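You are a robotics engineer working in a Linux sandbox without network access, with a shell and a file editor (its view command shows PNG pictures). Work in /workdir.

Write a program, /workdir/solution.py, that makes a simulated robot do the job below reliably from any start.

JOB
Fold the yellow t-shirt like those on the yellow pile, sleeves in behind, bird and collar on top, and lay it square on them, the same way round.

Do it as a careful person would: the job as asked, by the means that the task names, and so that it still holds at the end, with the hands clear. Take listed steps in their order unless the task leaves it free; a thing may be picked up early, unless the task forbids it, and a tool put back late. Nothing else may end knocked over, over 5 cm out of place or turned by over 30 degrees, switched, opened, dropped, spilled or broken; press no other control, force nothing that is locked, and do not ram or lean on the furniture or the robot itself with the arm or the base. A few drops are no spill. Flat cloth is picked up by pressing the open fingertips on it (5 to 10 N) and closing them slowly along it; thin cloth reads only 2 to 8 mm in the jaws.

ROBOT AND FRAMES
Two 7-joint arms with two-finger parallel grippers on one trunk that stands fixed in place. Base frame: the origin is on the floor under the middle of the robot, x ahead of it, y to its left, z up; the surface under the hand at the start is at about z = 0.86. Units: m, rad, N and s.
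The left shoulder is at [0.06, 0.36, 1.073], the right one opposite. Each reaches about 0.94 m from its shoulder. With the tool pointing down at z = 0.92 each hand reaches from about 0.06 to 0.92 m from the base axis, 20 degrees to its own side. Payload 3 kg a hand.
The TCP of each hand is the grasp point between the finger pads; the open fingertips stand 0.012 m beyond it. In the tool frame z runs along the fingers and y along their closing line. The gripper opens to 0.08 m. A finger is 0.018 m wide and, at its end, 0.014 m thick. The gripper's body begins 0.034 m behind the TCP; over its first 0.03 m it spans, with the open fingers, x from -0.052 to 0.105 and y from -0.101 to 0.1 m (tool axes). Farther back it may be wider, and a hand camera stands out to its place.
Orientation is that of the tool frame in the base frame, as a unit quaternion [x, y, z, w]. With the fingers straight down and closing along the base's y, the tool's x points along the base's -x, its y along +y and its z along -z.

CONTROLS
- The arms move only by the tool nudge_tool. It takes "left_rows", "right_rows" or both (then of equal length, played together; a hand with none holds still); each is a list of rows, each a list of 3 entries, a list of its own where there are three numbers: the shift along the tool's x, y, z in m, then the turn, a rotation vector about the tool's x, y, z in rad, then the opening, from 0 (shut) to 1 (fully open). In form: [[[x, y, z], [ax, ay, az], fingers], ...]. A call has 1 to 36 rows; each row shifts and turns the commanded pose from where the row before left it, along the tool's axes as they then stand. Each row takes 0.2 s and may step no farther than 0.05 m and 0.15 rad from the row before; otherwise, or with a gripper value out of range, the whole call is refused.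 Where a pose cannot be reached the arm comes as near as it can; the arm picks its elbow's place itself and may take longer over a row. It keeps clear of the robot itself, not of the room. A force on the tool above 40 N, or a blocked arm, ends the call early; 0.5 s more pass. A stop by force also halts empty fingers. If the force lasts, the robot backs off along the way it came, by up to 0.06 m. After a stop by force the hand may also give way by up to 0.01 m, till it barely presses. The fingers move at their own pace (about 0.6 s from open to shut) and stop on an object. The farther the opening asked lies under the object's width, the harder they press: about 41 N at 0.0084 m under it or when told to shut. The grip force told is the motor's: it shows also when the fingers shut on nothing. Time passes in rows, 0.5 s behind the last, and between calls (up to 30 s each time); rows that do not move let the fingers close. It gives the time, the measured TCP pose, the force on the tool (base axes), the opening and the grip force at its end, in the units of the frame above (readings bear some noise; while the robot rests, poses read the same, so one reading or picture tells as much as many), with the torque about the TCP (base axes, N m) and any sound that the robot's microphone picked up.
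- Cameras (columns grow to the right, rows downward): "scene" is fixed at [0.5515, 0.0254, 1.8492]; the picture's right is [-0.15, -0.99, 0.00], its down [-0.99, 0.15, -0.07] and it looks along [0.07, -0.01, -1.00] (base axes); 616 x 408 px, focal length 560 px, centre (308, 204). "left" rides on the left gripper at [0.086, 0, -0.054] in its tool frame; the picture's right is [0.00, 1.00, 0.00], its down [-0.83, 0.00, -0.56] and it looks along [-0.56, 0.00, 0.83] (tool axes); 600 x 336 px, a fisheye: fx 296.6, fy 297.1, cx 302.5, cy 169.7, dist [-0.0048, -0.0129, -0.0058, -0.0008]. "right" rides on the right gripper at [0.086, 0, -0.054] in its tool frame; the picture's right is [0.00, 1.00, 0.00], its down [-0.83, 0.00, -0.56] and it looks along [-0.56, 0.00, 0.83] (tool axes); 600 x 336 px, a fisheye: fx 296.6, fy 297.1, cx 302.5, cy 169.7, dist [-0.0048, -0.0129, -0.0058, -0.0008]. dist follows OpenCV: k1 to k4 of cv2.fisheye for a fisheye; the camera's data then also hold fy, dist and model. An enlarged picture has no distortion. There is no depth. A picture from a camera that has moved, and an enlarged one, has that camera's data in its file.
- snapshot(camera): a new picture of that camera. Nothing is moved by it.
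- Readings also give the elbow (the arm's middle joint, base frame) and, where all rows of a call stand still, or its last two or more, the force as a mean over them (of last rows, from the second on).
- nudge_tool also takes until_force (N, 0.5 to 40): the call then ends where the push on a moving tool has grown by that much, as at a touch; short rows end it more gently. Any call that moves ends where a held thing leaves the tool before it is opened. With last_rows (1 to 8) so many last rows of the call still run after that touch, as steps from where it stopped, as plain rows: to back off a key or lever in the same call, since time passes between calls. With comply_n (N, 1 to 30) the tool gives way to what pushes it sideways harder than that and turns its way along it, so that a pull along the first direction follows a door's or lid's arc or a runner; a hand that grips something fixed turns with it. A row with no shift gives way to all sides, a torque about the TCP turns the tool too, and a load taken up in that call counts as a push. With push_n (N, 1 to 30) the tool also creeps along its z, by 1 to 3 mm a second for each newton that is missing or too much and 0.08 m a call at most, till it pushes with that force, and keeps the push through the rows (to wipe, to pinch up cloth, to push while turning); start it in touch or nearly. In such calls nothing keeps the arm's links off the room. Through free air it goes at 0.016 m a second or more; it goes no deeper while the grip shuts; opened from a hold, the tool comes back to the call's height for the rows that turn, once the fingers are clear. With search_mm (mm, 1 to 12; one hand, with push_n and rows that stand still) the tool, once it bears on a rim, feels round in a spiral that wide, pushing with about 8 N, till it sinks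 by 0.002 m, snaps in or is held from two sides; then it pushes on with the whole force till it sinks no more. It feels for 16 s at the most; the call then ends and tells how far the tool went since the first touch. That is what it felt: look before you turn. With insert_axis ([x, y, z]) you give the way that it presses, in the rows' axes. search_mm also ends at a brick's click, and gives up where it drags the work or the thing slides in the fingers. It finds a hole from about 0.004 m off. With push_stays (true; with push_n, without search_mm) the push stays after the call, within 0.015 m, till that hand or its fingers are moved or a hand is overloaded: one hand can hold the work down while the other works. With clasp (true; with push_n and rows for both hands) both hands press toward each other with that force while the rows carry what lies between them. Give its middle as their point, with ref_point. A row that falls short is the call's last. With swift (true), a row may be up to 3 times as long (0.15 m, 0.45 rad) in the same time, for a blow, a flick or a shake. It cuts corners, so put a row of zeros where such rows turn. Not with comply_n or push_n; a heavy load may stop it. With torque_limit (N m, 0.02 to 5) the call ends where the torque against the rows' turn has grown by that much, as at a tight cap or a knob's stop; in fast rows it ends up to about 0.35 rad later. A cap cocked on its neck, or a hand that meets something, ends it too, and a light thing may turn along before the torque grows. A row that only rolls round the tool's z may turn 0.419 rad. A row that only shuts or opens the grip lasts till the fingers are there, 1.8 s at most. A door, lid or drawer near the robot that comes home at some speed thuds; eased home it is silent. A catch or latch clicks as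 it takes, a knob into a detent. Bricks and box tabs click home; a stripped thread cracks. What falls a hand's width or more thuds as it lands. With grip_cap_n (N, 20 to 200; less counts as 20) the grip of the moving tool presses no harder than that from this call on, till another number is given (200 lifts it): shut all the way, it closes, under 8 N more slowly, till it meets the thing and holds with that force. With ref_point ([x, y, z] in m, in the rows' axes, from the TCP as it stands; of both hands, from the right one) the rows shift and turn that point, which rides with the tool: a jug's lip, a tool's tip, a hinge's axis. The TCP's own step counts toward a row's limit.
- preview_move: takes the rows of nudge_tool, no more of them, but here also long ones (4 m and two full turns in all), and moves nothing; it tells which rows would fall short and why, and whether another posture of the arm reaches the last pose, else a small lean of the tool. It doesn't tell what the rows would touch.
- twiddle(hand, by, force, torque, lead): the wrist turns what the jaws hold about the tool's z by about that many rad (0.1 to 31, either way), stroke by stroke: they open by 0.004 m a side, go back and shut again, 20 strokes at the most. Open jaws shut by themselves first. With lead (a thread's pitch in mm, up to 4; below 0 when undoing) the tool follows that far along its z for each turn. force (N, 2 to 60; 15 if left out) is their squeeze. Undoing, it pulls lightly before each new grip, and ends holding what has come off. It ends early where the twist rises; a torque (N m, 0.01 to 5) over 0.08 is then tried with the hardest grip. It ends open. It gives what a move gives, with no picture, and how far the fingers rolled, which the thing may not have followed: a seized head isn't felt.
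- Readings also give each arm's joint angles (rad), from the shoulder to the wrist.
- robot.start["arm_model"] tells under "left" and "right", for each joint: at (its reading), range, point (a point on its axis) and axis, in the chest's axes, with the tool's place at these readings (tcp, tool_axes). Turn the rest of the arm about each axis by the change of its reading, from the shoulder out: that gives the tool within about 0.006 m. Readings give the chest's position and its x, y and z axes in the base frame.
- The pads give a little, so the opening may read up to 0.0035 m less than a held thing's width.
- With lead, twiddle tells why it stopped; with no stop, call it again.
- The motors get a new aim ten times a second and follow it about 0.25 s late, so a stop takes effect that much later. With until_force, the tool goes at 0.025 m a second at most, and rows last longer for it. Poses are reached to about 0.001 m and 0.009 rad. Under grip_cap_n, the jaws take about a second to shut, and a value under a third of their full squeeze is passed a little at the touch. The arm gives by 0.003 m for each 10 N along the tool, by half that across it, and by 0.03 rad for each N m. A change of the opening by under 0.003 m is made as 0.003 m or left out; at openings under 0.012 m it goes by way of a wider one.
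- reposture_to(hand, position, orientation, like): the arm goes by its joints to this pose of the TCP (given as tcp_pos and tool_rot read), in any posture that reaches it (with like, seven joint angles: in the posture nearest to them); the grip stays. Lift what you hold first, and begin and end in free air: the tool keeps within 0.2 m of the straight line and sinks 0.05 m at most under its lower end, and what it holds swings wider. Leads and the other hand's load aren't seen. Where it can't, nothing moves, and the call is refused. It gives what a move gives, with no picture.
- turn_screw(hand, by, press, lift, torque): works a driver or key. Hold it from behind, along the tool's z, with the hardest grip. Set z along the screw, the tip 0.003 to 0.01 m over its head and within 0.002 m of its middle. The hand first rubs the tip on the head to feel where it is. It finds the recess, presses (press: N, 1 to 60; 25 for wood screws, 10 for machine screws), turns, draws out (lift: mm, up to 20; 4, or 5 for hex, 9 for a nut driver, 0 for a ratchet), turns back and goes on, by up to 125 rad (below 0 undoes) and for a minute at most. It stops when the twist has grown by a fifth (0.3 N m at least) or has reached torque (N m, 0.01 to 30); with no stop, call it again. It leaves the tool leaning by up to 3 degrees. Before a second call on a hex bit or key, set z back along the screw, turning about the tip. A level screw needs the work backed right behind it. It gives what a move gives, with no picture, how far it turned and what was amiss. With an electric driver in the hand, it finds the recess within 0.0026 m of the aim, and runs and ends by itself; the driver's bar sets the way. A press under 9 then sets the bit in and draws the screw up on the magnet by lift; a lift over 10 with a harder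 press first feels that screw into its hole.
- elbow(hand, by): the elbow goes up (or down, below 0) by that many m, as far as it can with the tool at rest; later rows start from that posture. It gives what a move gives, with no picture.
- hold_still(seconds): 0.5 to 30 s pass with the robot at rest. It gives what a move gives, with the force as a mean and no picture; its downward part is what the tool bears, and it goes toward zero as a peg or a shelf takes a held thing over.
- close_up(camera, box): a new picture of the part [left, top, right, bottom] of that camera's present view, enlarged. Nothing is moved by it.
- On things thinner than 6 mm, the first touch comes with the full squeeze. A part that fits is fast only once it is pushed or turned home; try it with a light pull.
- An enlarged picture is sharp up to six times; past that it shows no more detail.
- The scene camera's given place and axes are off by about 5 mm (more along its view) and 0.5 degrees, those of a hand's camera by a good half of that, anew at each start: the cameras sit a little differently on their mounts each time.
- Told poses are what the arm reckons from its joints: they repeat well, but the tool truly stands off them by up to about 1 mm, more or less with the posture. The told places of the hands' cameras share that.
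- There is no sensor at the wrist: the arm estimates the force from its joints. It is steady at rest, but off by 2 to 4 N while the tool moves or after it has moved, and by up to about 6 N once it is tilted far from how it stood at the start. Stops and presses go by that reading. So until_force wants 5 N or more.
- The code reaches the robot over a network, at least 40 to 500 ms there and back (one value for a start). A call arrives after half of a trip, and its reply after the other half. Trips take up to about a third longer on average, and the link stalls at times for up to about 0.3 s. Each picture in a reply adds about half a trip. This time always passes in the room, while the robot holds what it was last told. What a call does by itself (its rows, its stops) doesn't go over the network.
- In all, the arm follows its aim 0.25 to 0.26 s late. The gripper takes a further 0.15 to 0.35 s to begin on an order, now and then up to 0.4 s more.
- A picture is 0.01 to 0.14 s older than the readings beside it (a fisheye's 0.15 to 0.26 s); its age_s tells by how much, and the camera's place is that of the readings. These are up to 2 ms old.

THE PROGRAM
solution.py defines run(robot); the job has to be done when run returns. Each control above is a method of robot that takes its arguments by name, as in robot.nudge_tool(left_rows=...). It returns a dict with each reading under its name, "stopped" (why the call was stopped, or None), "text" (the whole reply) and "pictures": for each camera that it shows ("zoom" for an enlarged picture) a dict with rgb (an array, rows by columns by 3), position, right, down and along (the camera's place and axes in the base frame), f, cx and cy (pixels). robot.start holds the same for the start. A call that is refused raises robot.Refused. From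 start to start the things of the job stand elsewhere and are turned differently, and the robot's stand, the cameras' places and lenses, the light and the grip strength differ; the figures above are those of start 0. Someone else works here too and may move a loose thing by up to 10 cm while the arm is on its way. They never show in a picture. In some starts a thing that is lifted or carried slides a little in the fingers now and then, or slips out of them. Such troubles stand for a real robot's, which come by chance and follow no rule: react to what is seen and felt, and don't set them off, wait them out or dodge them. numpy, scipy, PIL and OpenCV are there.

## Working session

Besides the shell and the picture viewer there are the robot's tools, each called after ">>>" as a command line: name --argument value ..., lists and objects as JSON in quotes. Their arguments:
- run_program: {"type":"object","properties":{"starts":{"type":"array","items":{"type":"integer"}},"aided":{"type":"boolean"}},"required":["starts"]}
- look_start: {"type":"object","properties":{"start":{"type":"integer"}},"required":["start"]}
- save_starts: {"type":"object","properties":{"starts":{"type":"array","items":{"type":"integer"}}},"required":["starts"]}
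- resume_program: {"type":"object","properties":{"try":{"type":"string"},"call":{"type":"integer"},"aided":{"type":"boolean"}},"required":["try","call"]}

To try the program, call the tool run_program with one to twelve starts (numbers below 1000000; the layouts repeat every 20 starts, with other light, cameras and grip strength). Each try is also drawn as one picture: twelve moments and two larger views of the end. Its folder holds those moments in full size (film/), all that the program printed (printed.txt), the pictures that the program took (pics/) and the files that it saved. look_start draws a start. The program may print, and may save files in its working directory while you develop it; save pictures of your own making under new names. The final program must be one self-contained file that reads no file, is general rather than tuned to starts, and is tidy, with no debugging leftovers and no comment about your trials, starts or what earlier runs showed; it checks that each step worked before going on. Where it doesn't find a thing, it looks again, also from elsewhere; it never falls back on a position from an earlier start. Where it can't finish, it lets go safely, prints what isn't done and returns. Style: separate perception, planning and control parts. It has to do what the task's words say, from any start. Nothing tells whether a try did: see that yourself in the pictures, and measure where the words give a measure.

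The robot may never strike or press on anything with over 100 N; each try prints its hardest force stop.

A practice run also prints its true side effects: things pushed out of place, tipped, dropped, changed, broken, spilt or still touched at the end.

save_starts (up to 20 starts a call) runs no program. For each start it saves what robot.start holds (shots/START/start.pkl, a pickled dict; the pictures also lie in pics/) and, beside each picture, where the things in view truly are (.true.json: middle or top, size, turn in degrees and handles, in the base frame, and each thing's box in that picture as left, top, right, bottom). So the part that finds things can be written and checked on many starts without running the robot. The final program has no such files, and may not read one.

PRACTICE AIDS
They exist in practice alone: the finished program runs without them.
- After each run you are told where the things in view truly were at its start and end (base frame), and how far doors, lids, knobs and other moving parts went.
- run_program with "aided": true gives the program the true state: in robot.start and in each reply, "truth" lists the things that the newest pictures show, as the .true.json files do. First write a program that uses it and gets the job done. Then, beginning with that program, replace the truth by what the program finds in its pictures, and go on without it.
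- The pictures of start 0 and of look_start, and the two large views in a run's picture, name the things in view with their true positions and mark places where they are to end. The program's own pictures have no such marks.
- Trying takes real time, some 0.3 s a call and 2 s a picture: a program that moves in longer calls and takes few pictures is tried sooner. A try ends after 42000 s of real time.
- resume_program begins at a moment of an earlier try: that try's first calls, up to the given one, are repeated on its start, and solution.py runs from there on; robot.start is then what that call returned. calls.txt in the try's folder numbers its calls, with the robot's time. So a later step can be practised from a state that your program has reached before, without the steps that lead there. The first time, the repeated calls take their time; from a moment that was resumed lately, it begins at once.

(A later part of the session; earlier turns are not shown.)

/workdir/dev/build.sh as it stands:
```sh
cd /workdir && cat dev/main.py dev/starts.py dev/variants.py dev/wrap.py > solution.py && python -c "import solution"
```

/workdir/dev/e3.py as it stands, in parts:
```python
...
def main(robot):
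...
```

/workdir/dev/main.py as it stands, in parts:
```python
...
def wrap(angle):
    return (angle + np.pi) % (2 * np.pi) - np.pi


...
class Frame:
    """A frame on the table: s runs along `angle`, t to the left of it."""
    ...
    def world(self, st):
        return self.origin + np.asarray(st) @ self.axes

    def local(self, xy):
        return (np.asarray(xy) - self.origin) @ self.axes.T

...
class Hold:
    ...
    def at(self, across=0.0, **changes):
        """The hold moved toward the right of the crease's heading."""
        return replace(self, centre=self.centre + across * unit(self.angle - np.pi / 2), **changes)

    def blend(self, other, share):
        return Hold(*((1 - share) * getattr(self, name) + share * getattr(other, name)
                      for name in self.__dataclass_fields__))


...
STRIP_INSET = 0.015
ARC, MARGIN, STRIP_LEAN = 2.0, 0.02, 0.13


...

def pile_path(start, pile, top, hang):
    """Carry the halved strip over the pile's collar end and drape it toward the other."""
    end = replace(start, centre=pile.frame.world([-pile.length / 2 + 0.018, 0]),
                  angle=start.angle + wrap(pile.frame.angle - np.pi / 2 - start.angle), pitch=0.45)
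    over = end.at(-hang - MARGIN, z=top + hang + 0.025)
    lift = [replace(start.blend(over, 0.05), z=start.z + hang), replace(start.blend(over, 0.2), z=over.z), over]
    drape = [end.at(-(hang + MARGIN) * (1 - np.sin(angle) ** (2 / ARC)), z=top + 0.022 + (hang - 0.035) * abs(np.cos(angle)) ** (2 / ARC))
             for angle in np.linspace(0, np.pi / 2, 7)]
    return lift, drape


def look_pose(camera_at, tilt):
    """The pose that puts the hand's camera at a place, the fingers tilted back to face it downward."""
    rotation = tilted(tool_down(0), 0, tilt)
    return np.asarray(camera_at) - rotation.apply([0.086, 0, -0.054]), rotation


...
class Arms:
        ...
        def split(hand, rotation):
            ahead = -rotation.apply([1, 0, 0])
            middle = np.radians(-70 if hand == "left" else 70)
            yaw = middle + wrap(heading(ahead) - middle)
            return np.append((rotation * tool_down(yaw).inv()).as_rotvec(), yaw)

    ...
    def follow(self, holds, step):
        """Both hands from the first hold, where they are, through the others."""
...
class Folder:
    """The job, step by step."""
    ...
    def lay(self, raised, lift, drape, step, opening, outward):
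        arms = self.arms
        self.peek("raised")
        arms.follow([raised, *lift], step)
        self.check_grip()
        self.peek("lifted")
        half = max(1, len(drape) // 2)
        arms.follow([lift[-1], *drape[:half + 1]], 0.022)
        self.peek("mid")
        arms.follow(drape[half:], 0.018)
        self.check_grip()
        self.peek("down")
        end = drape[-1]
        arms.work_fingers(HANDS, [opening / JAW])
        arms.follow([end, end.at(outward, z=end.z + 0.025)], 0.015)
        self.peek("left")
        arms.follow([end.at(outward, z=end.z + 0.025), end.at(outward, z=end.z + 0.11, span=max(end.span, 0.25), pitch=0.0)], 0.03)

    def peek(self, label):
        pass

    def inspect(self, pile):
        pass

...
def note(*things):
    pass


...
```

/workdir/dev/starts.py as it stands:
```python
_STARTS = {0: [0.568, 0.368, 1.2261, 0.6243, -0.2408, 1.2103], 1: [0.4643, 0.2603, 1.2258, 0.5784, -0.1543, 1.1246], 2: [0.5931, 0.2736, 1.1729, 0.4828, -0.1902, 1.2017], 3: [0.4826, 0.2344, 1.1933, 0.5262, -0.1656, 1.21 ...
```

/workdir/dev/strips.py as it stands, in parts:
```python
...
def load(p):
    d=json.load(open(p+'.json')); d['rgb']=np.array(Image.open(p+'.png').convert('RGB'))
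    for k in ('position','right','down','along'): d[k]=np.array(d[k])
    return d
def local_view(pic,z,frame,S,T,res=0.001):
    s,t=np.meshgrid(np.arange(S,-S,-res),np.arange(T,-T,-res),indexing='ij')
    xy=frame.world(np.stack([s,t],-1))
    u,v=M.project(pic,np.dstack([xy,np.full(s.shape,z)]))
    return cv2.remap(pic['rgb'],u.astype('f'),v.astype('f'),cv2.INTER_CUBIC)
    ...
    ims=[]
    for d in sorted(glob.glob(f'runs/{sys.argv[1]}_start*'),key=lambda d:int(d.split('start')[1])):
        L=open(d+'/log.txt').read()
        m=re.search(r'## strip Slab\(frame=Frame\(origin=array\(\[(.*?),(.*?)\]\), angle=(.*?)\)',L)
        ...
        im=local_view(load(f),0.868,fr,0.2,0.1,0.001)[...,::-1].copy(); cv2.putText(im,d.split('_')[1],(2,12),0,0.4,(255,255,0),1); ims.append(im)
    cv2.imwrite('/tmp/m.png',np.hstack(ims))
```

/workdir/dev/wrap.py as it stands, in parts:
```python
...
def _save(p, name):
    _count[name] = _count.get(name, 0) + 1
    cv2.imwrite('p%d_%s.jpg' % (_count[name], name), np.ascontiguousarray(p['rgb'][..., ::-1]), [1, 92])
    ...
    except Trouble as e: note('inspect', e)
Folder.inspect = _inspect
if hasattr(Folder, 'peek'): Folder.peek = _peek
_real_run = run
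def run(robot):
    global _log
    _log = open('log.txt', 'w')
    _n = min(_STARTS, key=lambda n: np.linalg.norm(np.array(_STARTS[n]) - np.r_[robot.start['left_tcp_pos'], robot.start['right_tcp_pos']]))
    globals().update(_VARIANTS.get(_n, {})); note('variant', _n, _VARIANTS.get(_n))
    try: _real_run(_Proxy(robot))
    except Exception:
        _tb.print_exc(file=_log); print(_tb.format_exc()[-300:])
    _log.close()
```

>>> run_program --starts '[0,1,3,4,5,6,7,8,12,17]' --aided true

```text
start 0: the program ran to its end; ended at 148 s after 71 calls; force stops 0; side effects: none; picture: runs/008_start0/film.png
truly, at the start (base frame, m): yellow t-shirt middle [0.642, -0.18, 0.862], its own corners (two of the hem, then the upper outer ends) [[0.484, -0.018, 0.862], [0.441, -0.284, 0.865], [0.696, -0.401, 0.863], [0.762, 0.012, 0.863]], the middle of its top edge [0.801, -0.206, 0.862], 100% lying open; folded yellow t-shirt middle [0.587, 0.285, 0.898], turned -109.0 degrees; folded yellow t-shirt middle [0.596, 0.279, 0.878], turned -111.0 degrees; shirt pile board middle [0.599, 0.286, 0.881], turned -110.0 degrees
truly, at the end (base frame, m): yellow t-shirt middle [0.577, 0.299, 0.921], its own corners (two of the hem, then the upper outer ends) [[0.668, 0.348, 0.909], [0.63, 0.233, 0.919], [0.627, 0.295, 0.921], [0.604, 0.266, 0.913]], the middle of its top edge [0.666, 0.276, 0.91], 30% lying open; folded yellow t-shirt middle [0.587, 0.285, 0.898], turned -109.0 degrees; folded yellow t-shirt middle [0.596, 0.279, 0.878], turned -111.0 degrees; shirt pile board middle [0.599, 0.286, 0.881], turned -110.0 degrees
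truly, parts that move: paint shaker switch turns from 0 (shut) to 36 (open) degrees: -0 at the start, -0 to -0 on the way, -0 at the end; ultrasonic run key slides from 0 (shut) to 4 (open) mm: -0 at the start, -0 to -0 on the way, -0 at the end; paint shaker cup turns from 0 (shut) to 360 (open) degrees: -0 at the start, -0 to -0 on the way, -0 at the end; shavings drawer slides from 0 (shut) to 78 (open) mm: 0 at the start, 0 to 0 on the way, 0 at the end

start 1: the program ran to its end; ended at 107 s after 50 calls; force stops 0; side effects: ts tee is still touched; picture: runs/008_start1/film.png
truly, at the start (base frame, m): yellow t-shirt middle [0.635, -0.18, 0.862], its own corners (two of the hem, then the upper outer ends) [[0.819, -0.313, 0.862], [0.816, -0.043, 0.865], [0.545, 0.028, 0.863], [0.55, -0.39, 0.863]], the middle of its top edge [0.474, -0.182, 0.862], 100% lying open; folded yellow t-shirt middle [0.591, 0.331, 0.898], turned -85.0 degrees; folded yellow t-shirt middle [0.6, 0.338, 0.878], turned -88.0 degrees; shirt pile board middle [0.6, 0.337, 0.881], turned -86.0 degrees; airbrush colour cup middle [0.88, 0.01, 0.876], turned 90.0 degrees; painting bench top left drawer middle [0.777, -0.22, 0.73], slid to 0.0 (shut 0.0, open 0.601)
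truly, at the end (base frame, m): yellow t-shirt middle [0.58, 0.333, 0.923], its own corners (two of the hem, then the upper outer ends) [[0.647, 0.388, 0.921], [0.659, 0.299, 0.913], [0.628, 0.359, 0.914], [0.62, 0.304, 0.921]], the middle of its top edge [0.668, 0.345, 0.911], 27% lying open; folded yellow t-shirt middle [0.59, 0.331, 0.898], turned -85.0 degrees; folded yellow t-shirt middle [0.6, 0.338, 0.878], turned -88.0 degrees; shirt pile board middle [0.6, 0.337, 0.881], turned -86.0 degrees; blunt pencil middle [0.851, 0.35, 0.864], turned -84.0 degrees; blunt pencil middle [0.851, 0.39, 0.864], turned -87.0 degrees; blunt pencil middle [0.851, 0.43, 0.864], turned -90.0 degrees; separated paint bottle middle [0.88, 0.25, 0.908], turned 90.0 degrees; separated paint bottle middle [0.88, 0.18, 0.908], turned 90.0 degrees; airbrush colour cup middle [0.88, 0.07, 0.876], turned 90.0 degrees; airbrush colour cup middle [0.88, 0.01, 0.876], turned 90.0 degrees
truly, parts that move: painting bench top left drawer slides from 0 (shut) to 601 (open) mm: 0 at the start, 0 to 0 on the way, 0 at the end; ultrasonic run key slides from 0 (shut) to 4 (open) mm: -0 at the start, -0 to -0 on the way, -0 at the end; paint shaker cup turns from 0 (shut) to 360 (open) degrees: -0 at the start, -0 to -0 on the way, -0 at the end; paint shaker switch turns from 0 (shut) to 36 (open) degrees: -0 at the start, -0 to -0 on the way, -0 at the end; shavings drawer slides from 0 (shut) to 78 (open) mm: 0 at the start, 0 to 0 on the way, 0 at the end
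Not done: stopped in row 7 (left hand): the arm was blocked (arm near the other arm); the commanded pose is now the measured one

start 3: the program ran to its end; ended at 161 s after 71 calls; force stops 0; side effects: none; picture: runs/008_start3/film.png
truly, at the start (base frame, m): yellow t-shirt middle [0.642, -0.18, 0.862], its own corners (two of the hem, then the upper outer ends) [[0.452, -0.056, 0.862], [0.469, -0.325, 0.865], [0.743, -0.383, 0.863], [0.717, 0.034, 0.863]], the middle of its top edge [0.803, -0.17, 0.862], 100% lying open; folded yellow t-shirt middle [0.591, 0.313, 0.898], turned -102.0 degrees; folded yellow t-shirt middle [0.599, 0.307, 0.878], turned -104.0 degrees; shirt pile board middle [0.602, 0.316, 0.881], turned -103.0 degrees
truly, at the end (base frame, m): yellow t-shirt middle [0.58, 0.319, 0.92], its own corners (two of the hem, then the upper outer ends) [[0.67, 0.36, 0.918], [0.656, 0.253, 0.922], [0.622, 0.327, 0.92], [0.604, 0.295, 0.913]], the middle of its top edge [0.663, 0.305, 0.915], 29% lying open; folded yellow t-shirt middle [0.591, 0.313, 0.898], turned -102.0 degrees; folded yellow t-shirt middle [0.599, 0.307, 0.878], turned -104.0 degrees; shirt pile board middle [0.602, 0.316, 0.881], turned -103.0 degrees
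truly, parts that move: ultrasonic run key slides from 0 (shut) to 4 (open) mm: -0 at the start, -0 to -0 on the way, -0 at the end; paint shaker cup turns from 0 (shut) to 360 (open) degrees: -0 at the start, -0 to -0 on the way, -0 at the end; paint shaker switch turns from 0 (shut) to 36 (open) degrees: -0 at the start, -0 to -0 on the way, -0 at the end; shavings drawer slides from 0 (shut) to 78 (open) mm: 0 at the start, 0 to 0 on the way, 0 at the end

start 4: the program ran to its end; ended at 140 s after 71 calls; force stops 0; side effects: none; picture: runs/008_start4/film.png
truly, at the start (base frame, m): yellow t-shirt middle [0.642, -0.18, 0.862], its own corners (two of the hem, then the upper outer ends) [[0.469, -0.035, 0.862], [0.452, -0.303, 0.865], [0.717, -0.394, 0.863], [0.743, 0.023, 0.863]], the middle of its top edge [0.803, -0.19, 0.862], 100% lying open; folded yellow t-shirt middle [0.602, 0.254, 0.898], turned -99.0 degrees; folded yellow t-shirt middle [0.61, 0.249, 0.878], turned -101.0 degrees; shirt pile board middle [0.613, 0.257, 0.881], turned -100.0 degrees; separated paint bottle middle [0.88, 0.25, 0.908], turned 90.0 degrees; blunt pencil middle [0.851, 0.35, 0.864], turned -84.0 degrees; blunt pencil middle [0.851, 0.39, 0.864], turned -87.0 degrees; separated paint bottle middle [0.88, 0.18, 0.908], turned 90.0 degrees; blunt pencil middle [0.851, 0.43, 0.864], turned -90.0 degrees
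truly, at the end (base frame, m): yellow t-shirt middle [0.597, 0.251, 0.92], its own corners (two of the hem, then the upper outer ends) [[0.693, 0.314, 0.918], [0.662, 0.18, 0.918], [0.646, 0.254, 0.918], [0.645, 0.23, 0.913]], the middle of its top edge [0.68, 0.242, 0.912], 31% lying open; folded yellow t-shirt middle [0.602, 0.254, 0.898], turned -99.0 degrees; folded yellow t-shirt middle [0.61, 0.249, 0.878], turned -101.0 degrees
truly, parts that move: ultrasonic run key slides from 0 (shut) to 4 (open) mm: -0 at the start, -0 to -0 on the way, -0 at the end; paint shaker cup turns from 0 (shut) to 360 (open) degrees: -0 at the start, -0 to -0 on the way, -0 at the end; paint shaker switch turns from 0 (shut) to 36 (open) degrees: -0 at the start, -0 to -0 on the way, -0 at the end; shavings drawer slides from 0 (shut) to 78 (open) mm: 0 at the start, 0 to 0 on the way, 0 at the end

start 5: the program ran to its end; ended at 130 s after 71 calls; force stops 0; side effects: none; picture: runs/008_start5/film.png
truly, at the start (base frame, m): yellow t-shirt middle [0.642, -0.18, 0.862], its own corners (two of the hem, then the upper outer ends) [[0.456, -0.051, 0.862], [0.465, -0.32, 0.865], [0.737, -0.386, 0.863], [0.723, 0.032, 0.863]], the middle of its top edge [0.803, -0.174, 0.862], 100% lying open; folded yellow t-shirt middle [0.582, 0.248, 0.898], turned -69.0 degrees; folded yellow t-shirt middle [0.589, 0.26, 0.878], turned -72.0 degrees; shirt pile board middle [0.59, 0.256, 0.881], turned -71.0 degrees
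truly, at the end (base frame, m): yellow t-shirt middle [0.577, 0.245, 0.92], its own corners (two of the hem, then the upper outer ends) [[0.614, 0.358, 0.912], [0.677, 0.218, 0.922], [0.618, 0.271, 0.919], [0.622, 0.249, 0.913]], the middle of its top edge [0.659, 0.274, 0.915], 32% lying open; folded yellow t-shirt middle [0.582, 0.248, 0.898], turned -69.0 degrees; folded yellow t-shirt middle [0.589, 0.26, 0.878], turned -72.0 degrees
truly, parts that move: ultrasonic run key slides from 0 (shut) to 4 (open) mm: -0 at the start, -0 to -0 on the way, -0 at the end; paint shaker cup turns from 0 (shut) to 360 (open) degrees: -0 at the start, -0 to -0 on the way, -0 at the end; paint shaker switch turns from 0 (shut) to 36 (open) degrees: -0 at the start, -0 to -0 on the way, -0 at the end; shavings drawer slides from 0 (shut) to 78 (open) mm: 0 at the start, 0 to 0 on the way, 0 at the end

start 6: the program ran to its end; ended at 129 s after 71 calls; force stops 0; side effects: none; picture: runs/008_start6/film.png
truly, at the start (base frame, m): yellow t-shirt middle [0.635, -0.18, 0.862], its own corners (two of the hem, then the upper outer ends) [[0.802, -0.333, 0.862], [0.831, -0.065, 0.865], [0.57, 0.038, 0.863], [0.525, -0.378, 0.863]], the middle of its top edge [0.475, -0.162, 0.862], 100% lying open; folded yellow t-shirt middle [0.578, 0.255, 0.898], turned -98.0 degrees; folded yellow t-shirt middle [0.586, 0.251, 0.878], turned -101.0 degrees; shirt pile board middle [0.589, 0.259, 0.881], turned -100.0 degrees; separated paint bottle middle [0.88, 0.25, 0.908], turned 90.0 degrees; blunt pencil middle [0.851, 0.35, 0.864], turned -84.0 degrees; blunt pencil middle [0.851, 0.39, 0.864], turned -87.0 degrees; separated paint bottle middle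 [0.88, 0.18, 0.908], turned 90.0 degrees; blunt pencil middle [0.851, 0.43, 0.864], turned -90.0 degrees
truly, at the end (base frame, m): yellow t-shirt middle [0.568, 0.257, 0.921], its own corners (two of the hem, then the upper outer ends) [[0.639, 0.303, 0.912], [0.63, 0.221, 0.916], [0.63, 0.276, 0.915], [0.601, 0.224, 0.921]], the middle of its top edge [0.661, 0.239, 0.91], 31% lying open; folded yellow t-shirt middle [0.578, 0.255, 0.898], turned -98.0 degrees; folded yellow t-shirt middle [0.586, 0.251, 0.878], turned -101.0 degrees
truly, parts that move: paint shaker switch turns from 0 (shut) to 36 (open) degrees: -0 at the start, -0 to -0 on the way, -0 at the end; ultrasonic run key slides from 0 (shut) to 4 (open) mm: -0 at the start, -0 to -0 on the way, -0 at the end; paint shaker cup turns from 0 (shut) to 360 (open) degrees: -0 at the start, -0 to -0 on the way, -0 at the end; shavings drawer slides from 0 (shut) to 78 (open) mm: 0 at the start, 0 to 0 on the way, 0 at the end

start 7: the program ran to its end; ended at 145 s after 71 calls; force stops 0; side effects: none; picture: runs/008_start7/film.png
truly, at the start (base frame, m): yellow t-shirt middle [0.642, -0.18, 0.862], its own corners (two of the hem, then the upper outer ends) [[0.482, -0.02, 0.862], [0.442, -0.286, 0.865], [0.698, -0.4, 0.863], [0.76, 0.014, 0.863]], the middle of its top edge [0.801, -0.204, 0.862], 100% lying open; folded yellow t-shirt middle [0.583, 0.246, 0.898], turned -73.0 degrees; folded yellow t-shirt middle [0.591, 0.258, 0.878], turned -76.0 degrees; shirt pile board middle [0.592, 0.254, 0.881], turned -75.0 degrees; blunt pencil middle [0.851, 0.35, 0.864], turned -84.0 degrees; blunt pencil middle [0.851, 0.39, 0.864], turned -87.0 degrees; separated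 paint bottle middle [0.88, 0.25, 0.908], turned 90.0 degrees; blunt pencil middle [0.851, 0.43, 0.864], turned -90.0 degrees
truly, at the end (base frame, m): yellow t-shirt middle [0.567, 0.243, 0.921], its own corners (two of the hem, then the upper outer ends) [[0.621, 0.335, 0.917], [0.653, 0.222, 0.925], [0.618, 0.259, 0.916], [0.59, 0.273, 0.914]], the middle of its top edge [0.652, 0.269, 0.912], 32% lying open; folded yellow t-shirt middle [0.583, 0.246, 0.898], turned -73.0 degrees; folded yellow t-shirt middle [0.591, 0.258, 0.878], turned -76.0 degrees
truly, parts that move: ultrasonic run key slides from 0 (shut) to 4 (open) mm: -0 at the start, -0 to -0 on the way, -0 at the end; paint shaker cup turns from 0 (shut) to 360 (open) degrees: -0 at the start, -0 to -0 on the way, -0 at the end; paint shaker switch turns from 0 (shut) to 36 (open) degrees: -0 at the start, -0 to -0 on the way, -0 at the end

start 8: the program ran to its end; ended at 140 s after 72 calls; force stops 0; side effects: none; picture: runs/008_start8/film.png
truly, at the start (base frame, m): yellow t-shirt middle [0.635, -0.179, 0.862], its own corners (two of the hem, then the upper outer ends) [[0.793, -0.342, 0.862], [0.837, -0.076, 0.865], [0.583, 0.041, 0.863], [0.514, -0.371, 0.863]], the middle of its top edge [0.476, -0.153, 0.862], 100% lying open; folded yellow t-shirt middle [0.598, 0.319, 0.898], turned -80.0 degrees; folded yellow t-shirt middle [0.607, 0.33, 0.878], turned -83.0 degrees; shirt pile board middle [0.608, 0.326, 0.881], turned -81.0 degrees; blunt pencil middle [0.851, 0.35, 0.864], turned -84.0 degrees; blunt pencil middle [0.851, 0.39, 0.864], turned -87.0 degrees; blunt pencil middle [0.851, 0.43, 0.864], turned -90.0 degrees; separated paint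 bottle middle [0.88, 0.25, 0.908], turned 90.0 degrees
truly, at the end (base frame, m): yellow t-shirt middle [0.592, 0.312, 0.92], its own corners (two of the hem, then the upper outer ends) [[0.664, 0.377, 0.915], [0.668, 0.293, 0.917], [0.621, 0.342, 0.917], [0.646, 0.31, 0.921]], the middle of its top edge [0.679, 0.33, 0.912], 31% lying open; folded yellow t-shirt middle [0.598, 0.319, 0.898], turned -80.0 degrees; folded yellow t-shirt middle [0.607, 0.33, 0.878], turned -83.0 degrees; shirt pile board middle [0.608, 0.326, 0.881], turned -81.0 degrees
truly, parts that move: ultrasonic run key slides from 0 (shut) to 4 (open) mm: -0 at the start, -0 to -0 on the way, -0 at the end; paint shaker cup turns from 0 (shut) to 360 (open) degrees: -0 at the start, -0 to -0 on the way, -0 at the end; paint shaker switch turns from 0 (shut) to 36 (open) degrees: -0 at the start, -0 to -0 on the way, -0 at the end; shavings drawer slides from 0 (shut) to 78 (open) mm: 0 at the start, 0 to 0 on the way, 0 at the end

start 12: the program ran to its end; ended at 130 s after 71 calls; force stops 0; side effects: none; picture: runs/008_start12/film.png
truly, at the start (base frame, m): yellow t-shirt middle [0.635, -0.18, 0.862], its own corners (two of the hem, then the upper outer ends) [[0.835, -0.287, 0.862], [0.795, -0.02, 0.865], [0.517, 0.014, 0.863], [0.579, -0.4, 0.863]], the middle of its top edge [0.476, -0.204, 0.862], 100% lying open; folded yellow t-shirt middle [0.582, 0.321, 0.898], turned -82.0 degrees; folded yellow t-shirt middle [0.591, 0.33, 0.878], turned -84.0 degrees; shirt pile board middle [0.592, 0.327, 0.881], turned -83.0 degrees
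truly, at the end (base frame, m): yellow t-shirt middle [0.576, 0.323, 0.92], its own corners (two of the hem, then the upper outer ends) [[0.639, 0.39, 0.919], [0.657, 0.293, 0.915], [0.619, 0.348, 0.914], [0.633, 0.326, 0.92]], the middle of its top edge [0.663, 0.331, 0.911], 31% lying open; folded yellow t-shirt middle [0.582, 0.321, 0.898], turned -82.0 degrees; folded yellow t-shirt middle [0.591, 0.33, 0.878], turned -84.0 degrees; shirt pile board middle [0.592, 0.327, 0.881], turned -83.0 degrees
truly, parts that move: ultrasonic run key slides from 0 (shut) to 4 (open) mm: -0 at the start, -0 to -0 on the way, -0 at the end; paint shaker cup turns from 0 (shut) to 360 (open) degrees: -0 at the start, -0 to -0 on the way, -0 at the end; paint shaker switch turns from 0 (shut) to 36 (open) degrees: -0 at the start, -0 to -0 on the way, -0 at the end; shavings drawer slides from 0 (shut) to 78 (open) mm: 0 at the start, 0 to 0 on the way, 0 at the end

start 17: the program ran to its end; ended at 135 s after 71 calls; force stops 0; side effects: none; picture: runs/008_start17/film.png
truly, at the start (base frame, m): yellow t-shirt middle [0.635, -0.181, 0.862], its own corners (two of the hem, then the upper outer ends) [[0.839, -0.28, 0.862], [0.789, -0.015, 0.865], [0.51, 0.009, 0.863], [0.587, -0.402, 0.863]], the middle of its top edge [0.477, -0.21, 0.862], 100% lying open; folded yellow t-shirt middle [0.597, 0.293, 0.898], turned -82.0 degrees; folded yellow t-shirt middle [0.606, 0.303, 0.878], turned -84.0 degrees; shirt pile board middle [0.606, 0.3, 0.881], turned -83.0 degrees
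truly, at the end (base frame, m): yellow t-shirt middle [0.589, 0.297, 0.919], its own corners (two of the hem, then the upper outer ends) [[0.66, 0.388, 0.915], [0.682, 0.248, 0.922], [0.628, 0.304, 0.913], [0.635, 0.299, 0.914]], the middle of its top edge [0.67, 0.317, 0.916], 30% lying open; folded yellow t-shirt middle [0.596, 0.293, 0.898], turned -82.0 degrees; folded yellow t-shirt middle [0.606, 0.303, 0.878], turned -84.0 degrees; shirt pile board middle [0.606, 0.3, 0.881], turned -83.0 degrees
truly, parts that move: ultrasonic run key slides from 0 (shut) to 4 (open) mm: -0 at the start, -0 to -0 on the way, -0 at the end; paint shaker cup turns from 0 (shut) to 360 (open) degrees: -0 at the start, -0 to -0 on the way, -0 at the end; paint shaker switch turns from 0 (shut) to 36 (open) degrees: -0 at the start, -0 to -0 on the way, -0 at the end; shavings drawer slides from 0 (shut) to 78 (open) mm: 0 at the start, 0 to 0 on the way, 0 at the end
```

```bash
cd /workdir && python dev/summ.py 008; tail -12 runs/008_start1/log.txt | cut -c1-250; cat > dev/ends.py <<'E'
import sys,glob,re,ast; sys.path.insert(0,'dev')
import numpy as np, cv2, json
import main as M
from strips import load, local_view
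ims=[]
for d in sorted(glob.glob(f'runs/{sys.argv[1]}_start*'),key=lambda d:int(d.split('start')[1])):
    L=open(d+'/log.txt').read()
    if '## end' not in L: continue
    n=int(d.split('start')[1])%20
    T=json.load(open(glob.glob(f'shots/{n}/pics/*left.true.json')[0]))['things']+json.load(open(glob.glob(f'shots/{n}/pics/*scene.true.json')[0]))['things']
    pl=max([x for x in T if x['name'].startswith('folded')],key=lambda x:x['centre'][2])
    fr=M.Frame(np.array(pl['centre'][:2]),np.radians(pl['yaw']+90))
    f=sorted(glob.glob(d+'/pics/*_left.png'))[-2][:-4]
    im=local_view(load(f),0.925,fr,0.13,0.13,0.0008)[...,::-1].copy()
    c=im.shape[0]/2
    for a,b,col in ((0.089,0.0815,(255,255,255)),(0.114,0.1065,(0,0,255))): cv2.rectangle(im,(int(c-b/0.0008),int(c-a/0.0008)),(int(c+b/0.0008),int(c+a/0.0008)),col,1)
    cv2.putText(im,d.split('_')[1],(2,12),0,0.45,(255,255,0),1)
    sides=[cv2.resize(cv2.imread(d+f'/p1_side_{h}.jpg')[::-1,::-1][20:200,140:465],(im.shape[1],180)) for h in ('left','right')]
    ims.append(np.vstack([im]+sides))
cols=min(5,len(ims)) if len(ims)<=10 else 6
while len(ims)%cols: ims.append(np.zeros_like(ims[0]))
cv2.imwrite('/tmp/m.png',np.vstack([np.hstack(ims[i:i+cols]) for i in range(0,len(ims),cols)]))
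E
python dev/ends.py 008
```

```text
start0 | f1 [-0.034  0.072] top0.879 | strip 0.339 0.148 hemgap 0.073 top0.884 | end 0.177 0.160 sides [0.149 0.159 0.166 0.149] hemgap 0.121 top0.944 ['3.6/3.6', '3.3/3.0', '5.3/5.9']
start1 | f1 [-0.032  0.072] top0.876 | strip 0.339 0.142 hemgap 0.059 top0.883 ['3.2/4.0', '3.6/3.6', '6.8/5.4']
start3 | f1 [-0.027  0.073] top0.883 | strip 0.338 0.145 hemgap 0.077 top0.887 | end 0.176 0.165 sides [0.139 0.155 0.169 0.148] hemgap 0.108 top0.946 ['3.2/3.6', '3.2/3.2', '6.6/6.8']
start4 | f1 [-0.018  0.075] top0.881 | strip 0.344 0.144 hemgap 0.070 top0.883 | end 0.176 0.175 sides [0.138 0.15  0.185 0.156] hemgap 0.138 top0.944 ['3.4/4.6', '2.9/3.2', '5.8/6.5']
start5 | f1 [-0.027  0.078] top0.886 | strip 0.353 0.154 hemgap 0.082 top0.886 | end 0.180 0.178 sides [0.156 0.142 0.148 0.189] hemgap 0.154 top0.944 ['3.3/3.3', '3.3/3.1', '7.3/7.7']
start6 | f1 [-0.032  0.072] top0.883 | strip 0.344 0.137 hemgap 0.048 top0.885 | end 0.189 0.161 sides [0.13  0.164 0.16  0.169] hemgap 0.082 top0.941 ['3.3/3.0', '3.3/3.3', '6.9/6.3']
start7 | f1 [-0.017  0.077] top0.886 | strip 0.341 0.158 hemgap 0.087 top0.886 | end 0.183 0.171 sides [0.148 0.159 0.147 0.185] hemgap 0.117 top0.939 ['3.6/3.3', '3.6/3.3', '7.6/6.6']
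start8 | f1 [0.009 0.069] top0.877 | strip 0.339 0.149 hemgap 0.064 top0.883 | end 0.181 0.169 sides [0.145 0.148 0.157 0.178] hemgap 0.084 top0.944 ['3.1/3.9', '4.3/3.1', '6.2/7.4']
start12 | f1 [-0.034  0.08 ] top0.881 | strip 0.339 0.149 hemgap 0.068 top0.885 | end 0.181 0.174 sides [0.145 0.156 0.151 0.185] hemgap 0.099 top0.944 ['2.9/3.2', '3.2/2.3', '5.5/6.4']
start17 | f1 [-0.04   0.081] top0.883 | strip 0.339 0.149 hemgap 0.077 top0.882 | end 0.173 0.170 sides [0.152 0.151 0.152 0.183] hemgap 0.142 top0.943 ['3.2/2.9', '3.2/3.2', '5.4/8.0']
    TRUTH {'corners': [[0.661, 0.409, 0.935], [0.677, 0.268, 0.939], [0.75, 0.282, 0.945], [0.727, 0.405, 0.946]], 'own_corners': [[0.681, 0.377, 0.929], [0.689, 0.313, 0.932], [0.687, 0.359, 0.962], [0.705, 0.312, 0.986]], 'neck': [0.716, 0.337, 0.9
47 nudge_tool {'left_rows': 9} real=1497 t=103.9 l [0.5597, 0.3852, 1.016] Fz-0.2 w0.0068 r [0.571, 0.2697, 1.0151] Fz-0.9 w0.0054
    Q [0.175, -0.209, -0.222, 2.627, 0.243, 0.269, -1.77] [0.314, 0.967, 1.0, 1.248, -1.211, 1.051, -0.258]
## peek mid
48 snapshot {'camera': 'left'} real=1502
    TRUTH {'corners': [[0.558, 0.408, 1.015], [0.57, 0.261, 1.014], [0.676, 0.259, 0.909], [0.668, 0.42, 0.914]], 'own_corners': [[0.664, 0.387, 0.913], [0.672, 0.303, 0.912], [0.638, 0.359, 0.913], [0.636, 0.307, 0.928]], 'neck': [0.684, 0.345, 0.90
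49 snapshot {'camera': 'right'} real=1510
    TRUTH {'corners': [[0.557, 0.408, 1.015], [0.571, 0.261, 1.014], [0.676, 0.259, 0.909], [0.668, 0.42, 0.914]], 'own_corners': [[0.664, 0.387, 0.913], [0.672, 0.303, 0.912], [0.638, 0.359, 0.913], [0.636, 0.307, 0.928]], 'neck': [0.684, 0.345, 0.9
50 nudge_tool {'left_rows': 7} real=1598 t=106.8 l [0.5104, 0.3817, 0.944] Fz0.0 w0.0068 r [0.5242, 0.2652, 0.9441] Fz-0.9 w0.0054
    NOTE stops so far: 1
    NOTE stopped in row 7 (left hand): the arm was blocked (arm near the other arm); the commanded pose is now the measured one
    Q [0.567, -0.185, -0.616, 2.817, 0.211, 0.028, -1.773] [0.302, 0.944, 0.937, 1.449, -1.265, 0.937, -0.096]
```

View /tmp/m.png

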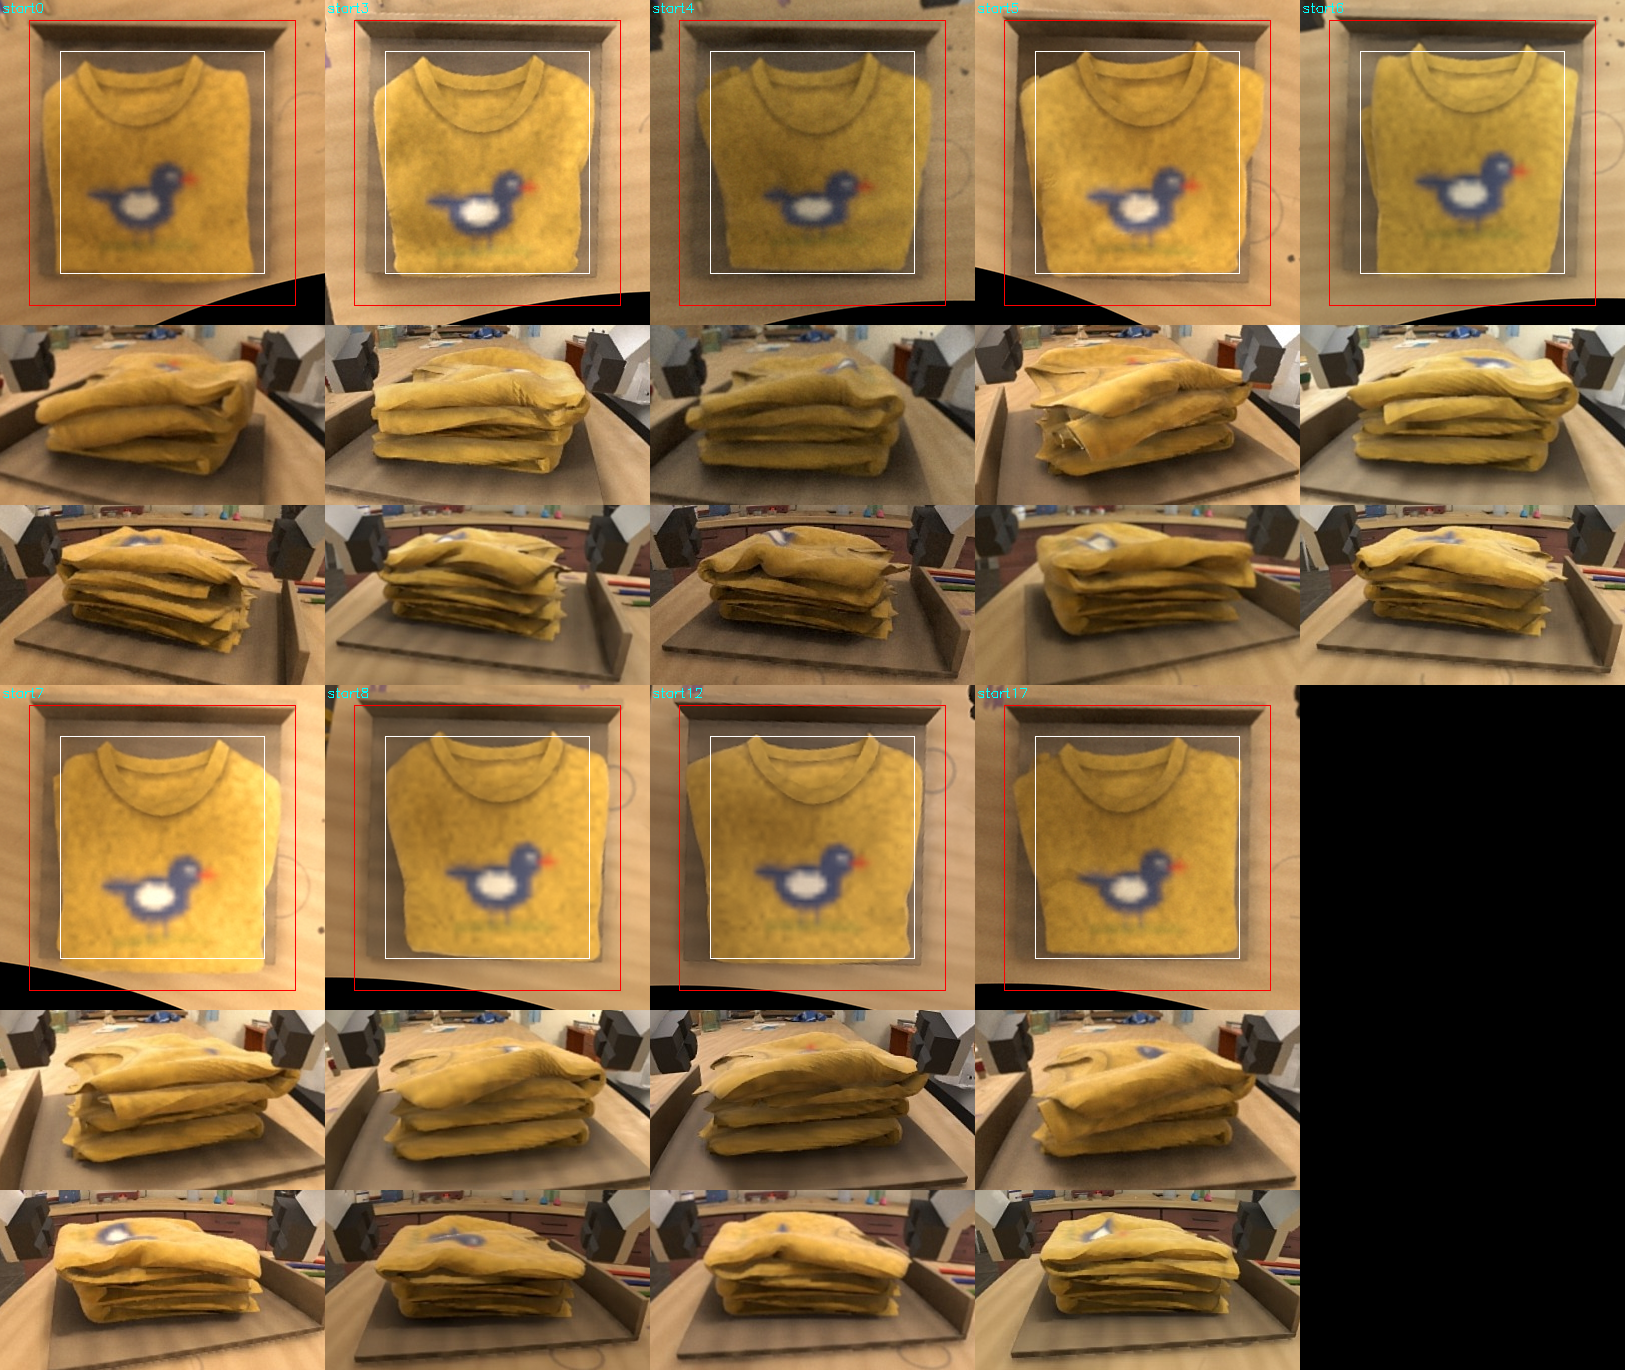

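```bash
cd /workdir && python - <<'E'
s=open('dev/main.py').read()
s=s.replace("ARC, MARGIN, STRIP_LEAN = 2.0, 0.02, 0.13\n","ARC, MARGIN, STRIP_LEAN = 2.0, 0.035, 0.13\nHANG_PITCH, HANG_LEAN, HANG_SPAN, END_LEAN, END_PITCH = 0.0, 0.2, 0.0, 0.22, 0.42\n")
a=s.index("def pile_path"); b=s.index("def look_pose")
s=s[:a]+'''def pile_path(start, pile, top, hang):
    """Carry the halved strip over the pile's collar end and drape it toward the other."""
    end = replace(start, centre=pile.frame.world([-pile.length / 2 + 0.018, 0]),
                  angle=start.angle + wrap(pile.frame.angle - np.pi / 2 - start.angle), pitch=END_PITCH, lean=END_LEAN)
    hanging = replace(end, pitch=HANG_PITCH, lean=HANG_LEAN, span=start.span + HANG_SPAN)
    over = hanging.at(-hang - MARGIN, z=top + hang + 0.025)
    lift = [replace(start.blend(over, 0.05), z=start.z + hang), replace(start.blend(over, 0.2), z=over.z), over]
    drape = []
    for angle in np.linspace(0, np.pi / 2, 7):
        hold = hanging.blend(end, np.clip(angle / (np.pi / 4) - 1, 0, 1))
        drape.append(hold.at(-(hang + MARGIN) * (1 - np.sin(angle)), z=top + 0.022 + (hang - 0.035) * np.cos(angle),
                             pitch=min(END_PITCH, HANG_PITCH + 0.8 * angle)))
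    return lift, drape


'''+s[b:]
s=s.replace('''        self.peek("lifted")
''','''        self.peek("lifted")
        self.scan(lift[-1])
''')
s=s.replace('''    def inspect(self, pile):''','''    def scan(self, hold):
        pass

    def inspect(self, pile):''')
open('dev/main.py','w').write(s)
w=open('dev/wrap.py').read()
w=w.replace('''Folder.inspect = _inspect
''','''Folder.inspect = _inspect
SCAN = False
def _scan(self, hold):
    if not SCAN or hold.span > 0.2: return
    a = self.arms; last = hold
    for pitch, lean, span in ((0.45, 0.2, 0), (0, 0.2, 0), (-0.3, 0.2, 0), (0, 0.2, 0), (0, 0.45, 0), (0, 0.3, -0.03), (0, 0.2, 0.004), (0, 0.2, 0)):
        nxt = replace(hold, pitch=pitch, lean=lean, span=hold.span + span)
        a.follow([last, nxt], 0.02); last = nxt
        r = a.robot.snapshot(camera='left'); _save(r['pictures']['left'], 'scan')
        t = [t for t in r['truth'] if t['name'] == 'yellow t-shirt'][0]
        f = Frame(hold.centre, hold.angle + np.pi / 2)
        note('scan', pitch, lean, span, np.round(1000 * f.local(np.array(t['own_corners'] + [t['neck']] + t['corners'])[:, :2])).astype(int).tolist())
    a.follow([last, hold], 0.02)
Folder.scan = _scan
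''')
open('dev/wrap.py','w').write(w)
E
cat > dev/variants.py <<'E'
_VARIANTS = {0: dict(SCAN=True), 1: dict(SCAN=True), 4: dict(), 12: dict(), 5: dict(HANG_LEAN=0.42), 17: dict(HANG_LEAN=0.42),
 7: dict(HANG_LEAN=0.3, HANG_SPAN=-0.03), 8: dict(HANG_LEAN=0.3, HANG_SPAN=-0.03)}
E
sh dev/build.sh
```

```text
(no output)
```

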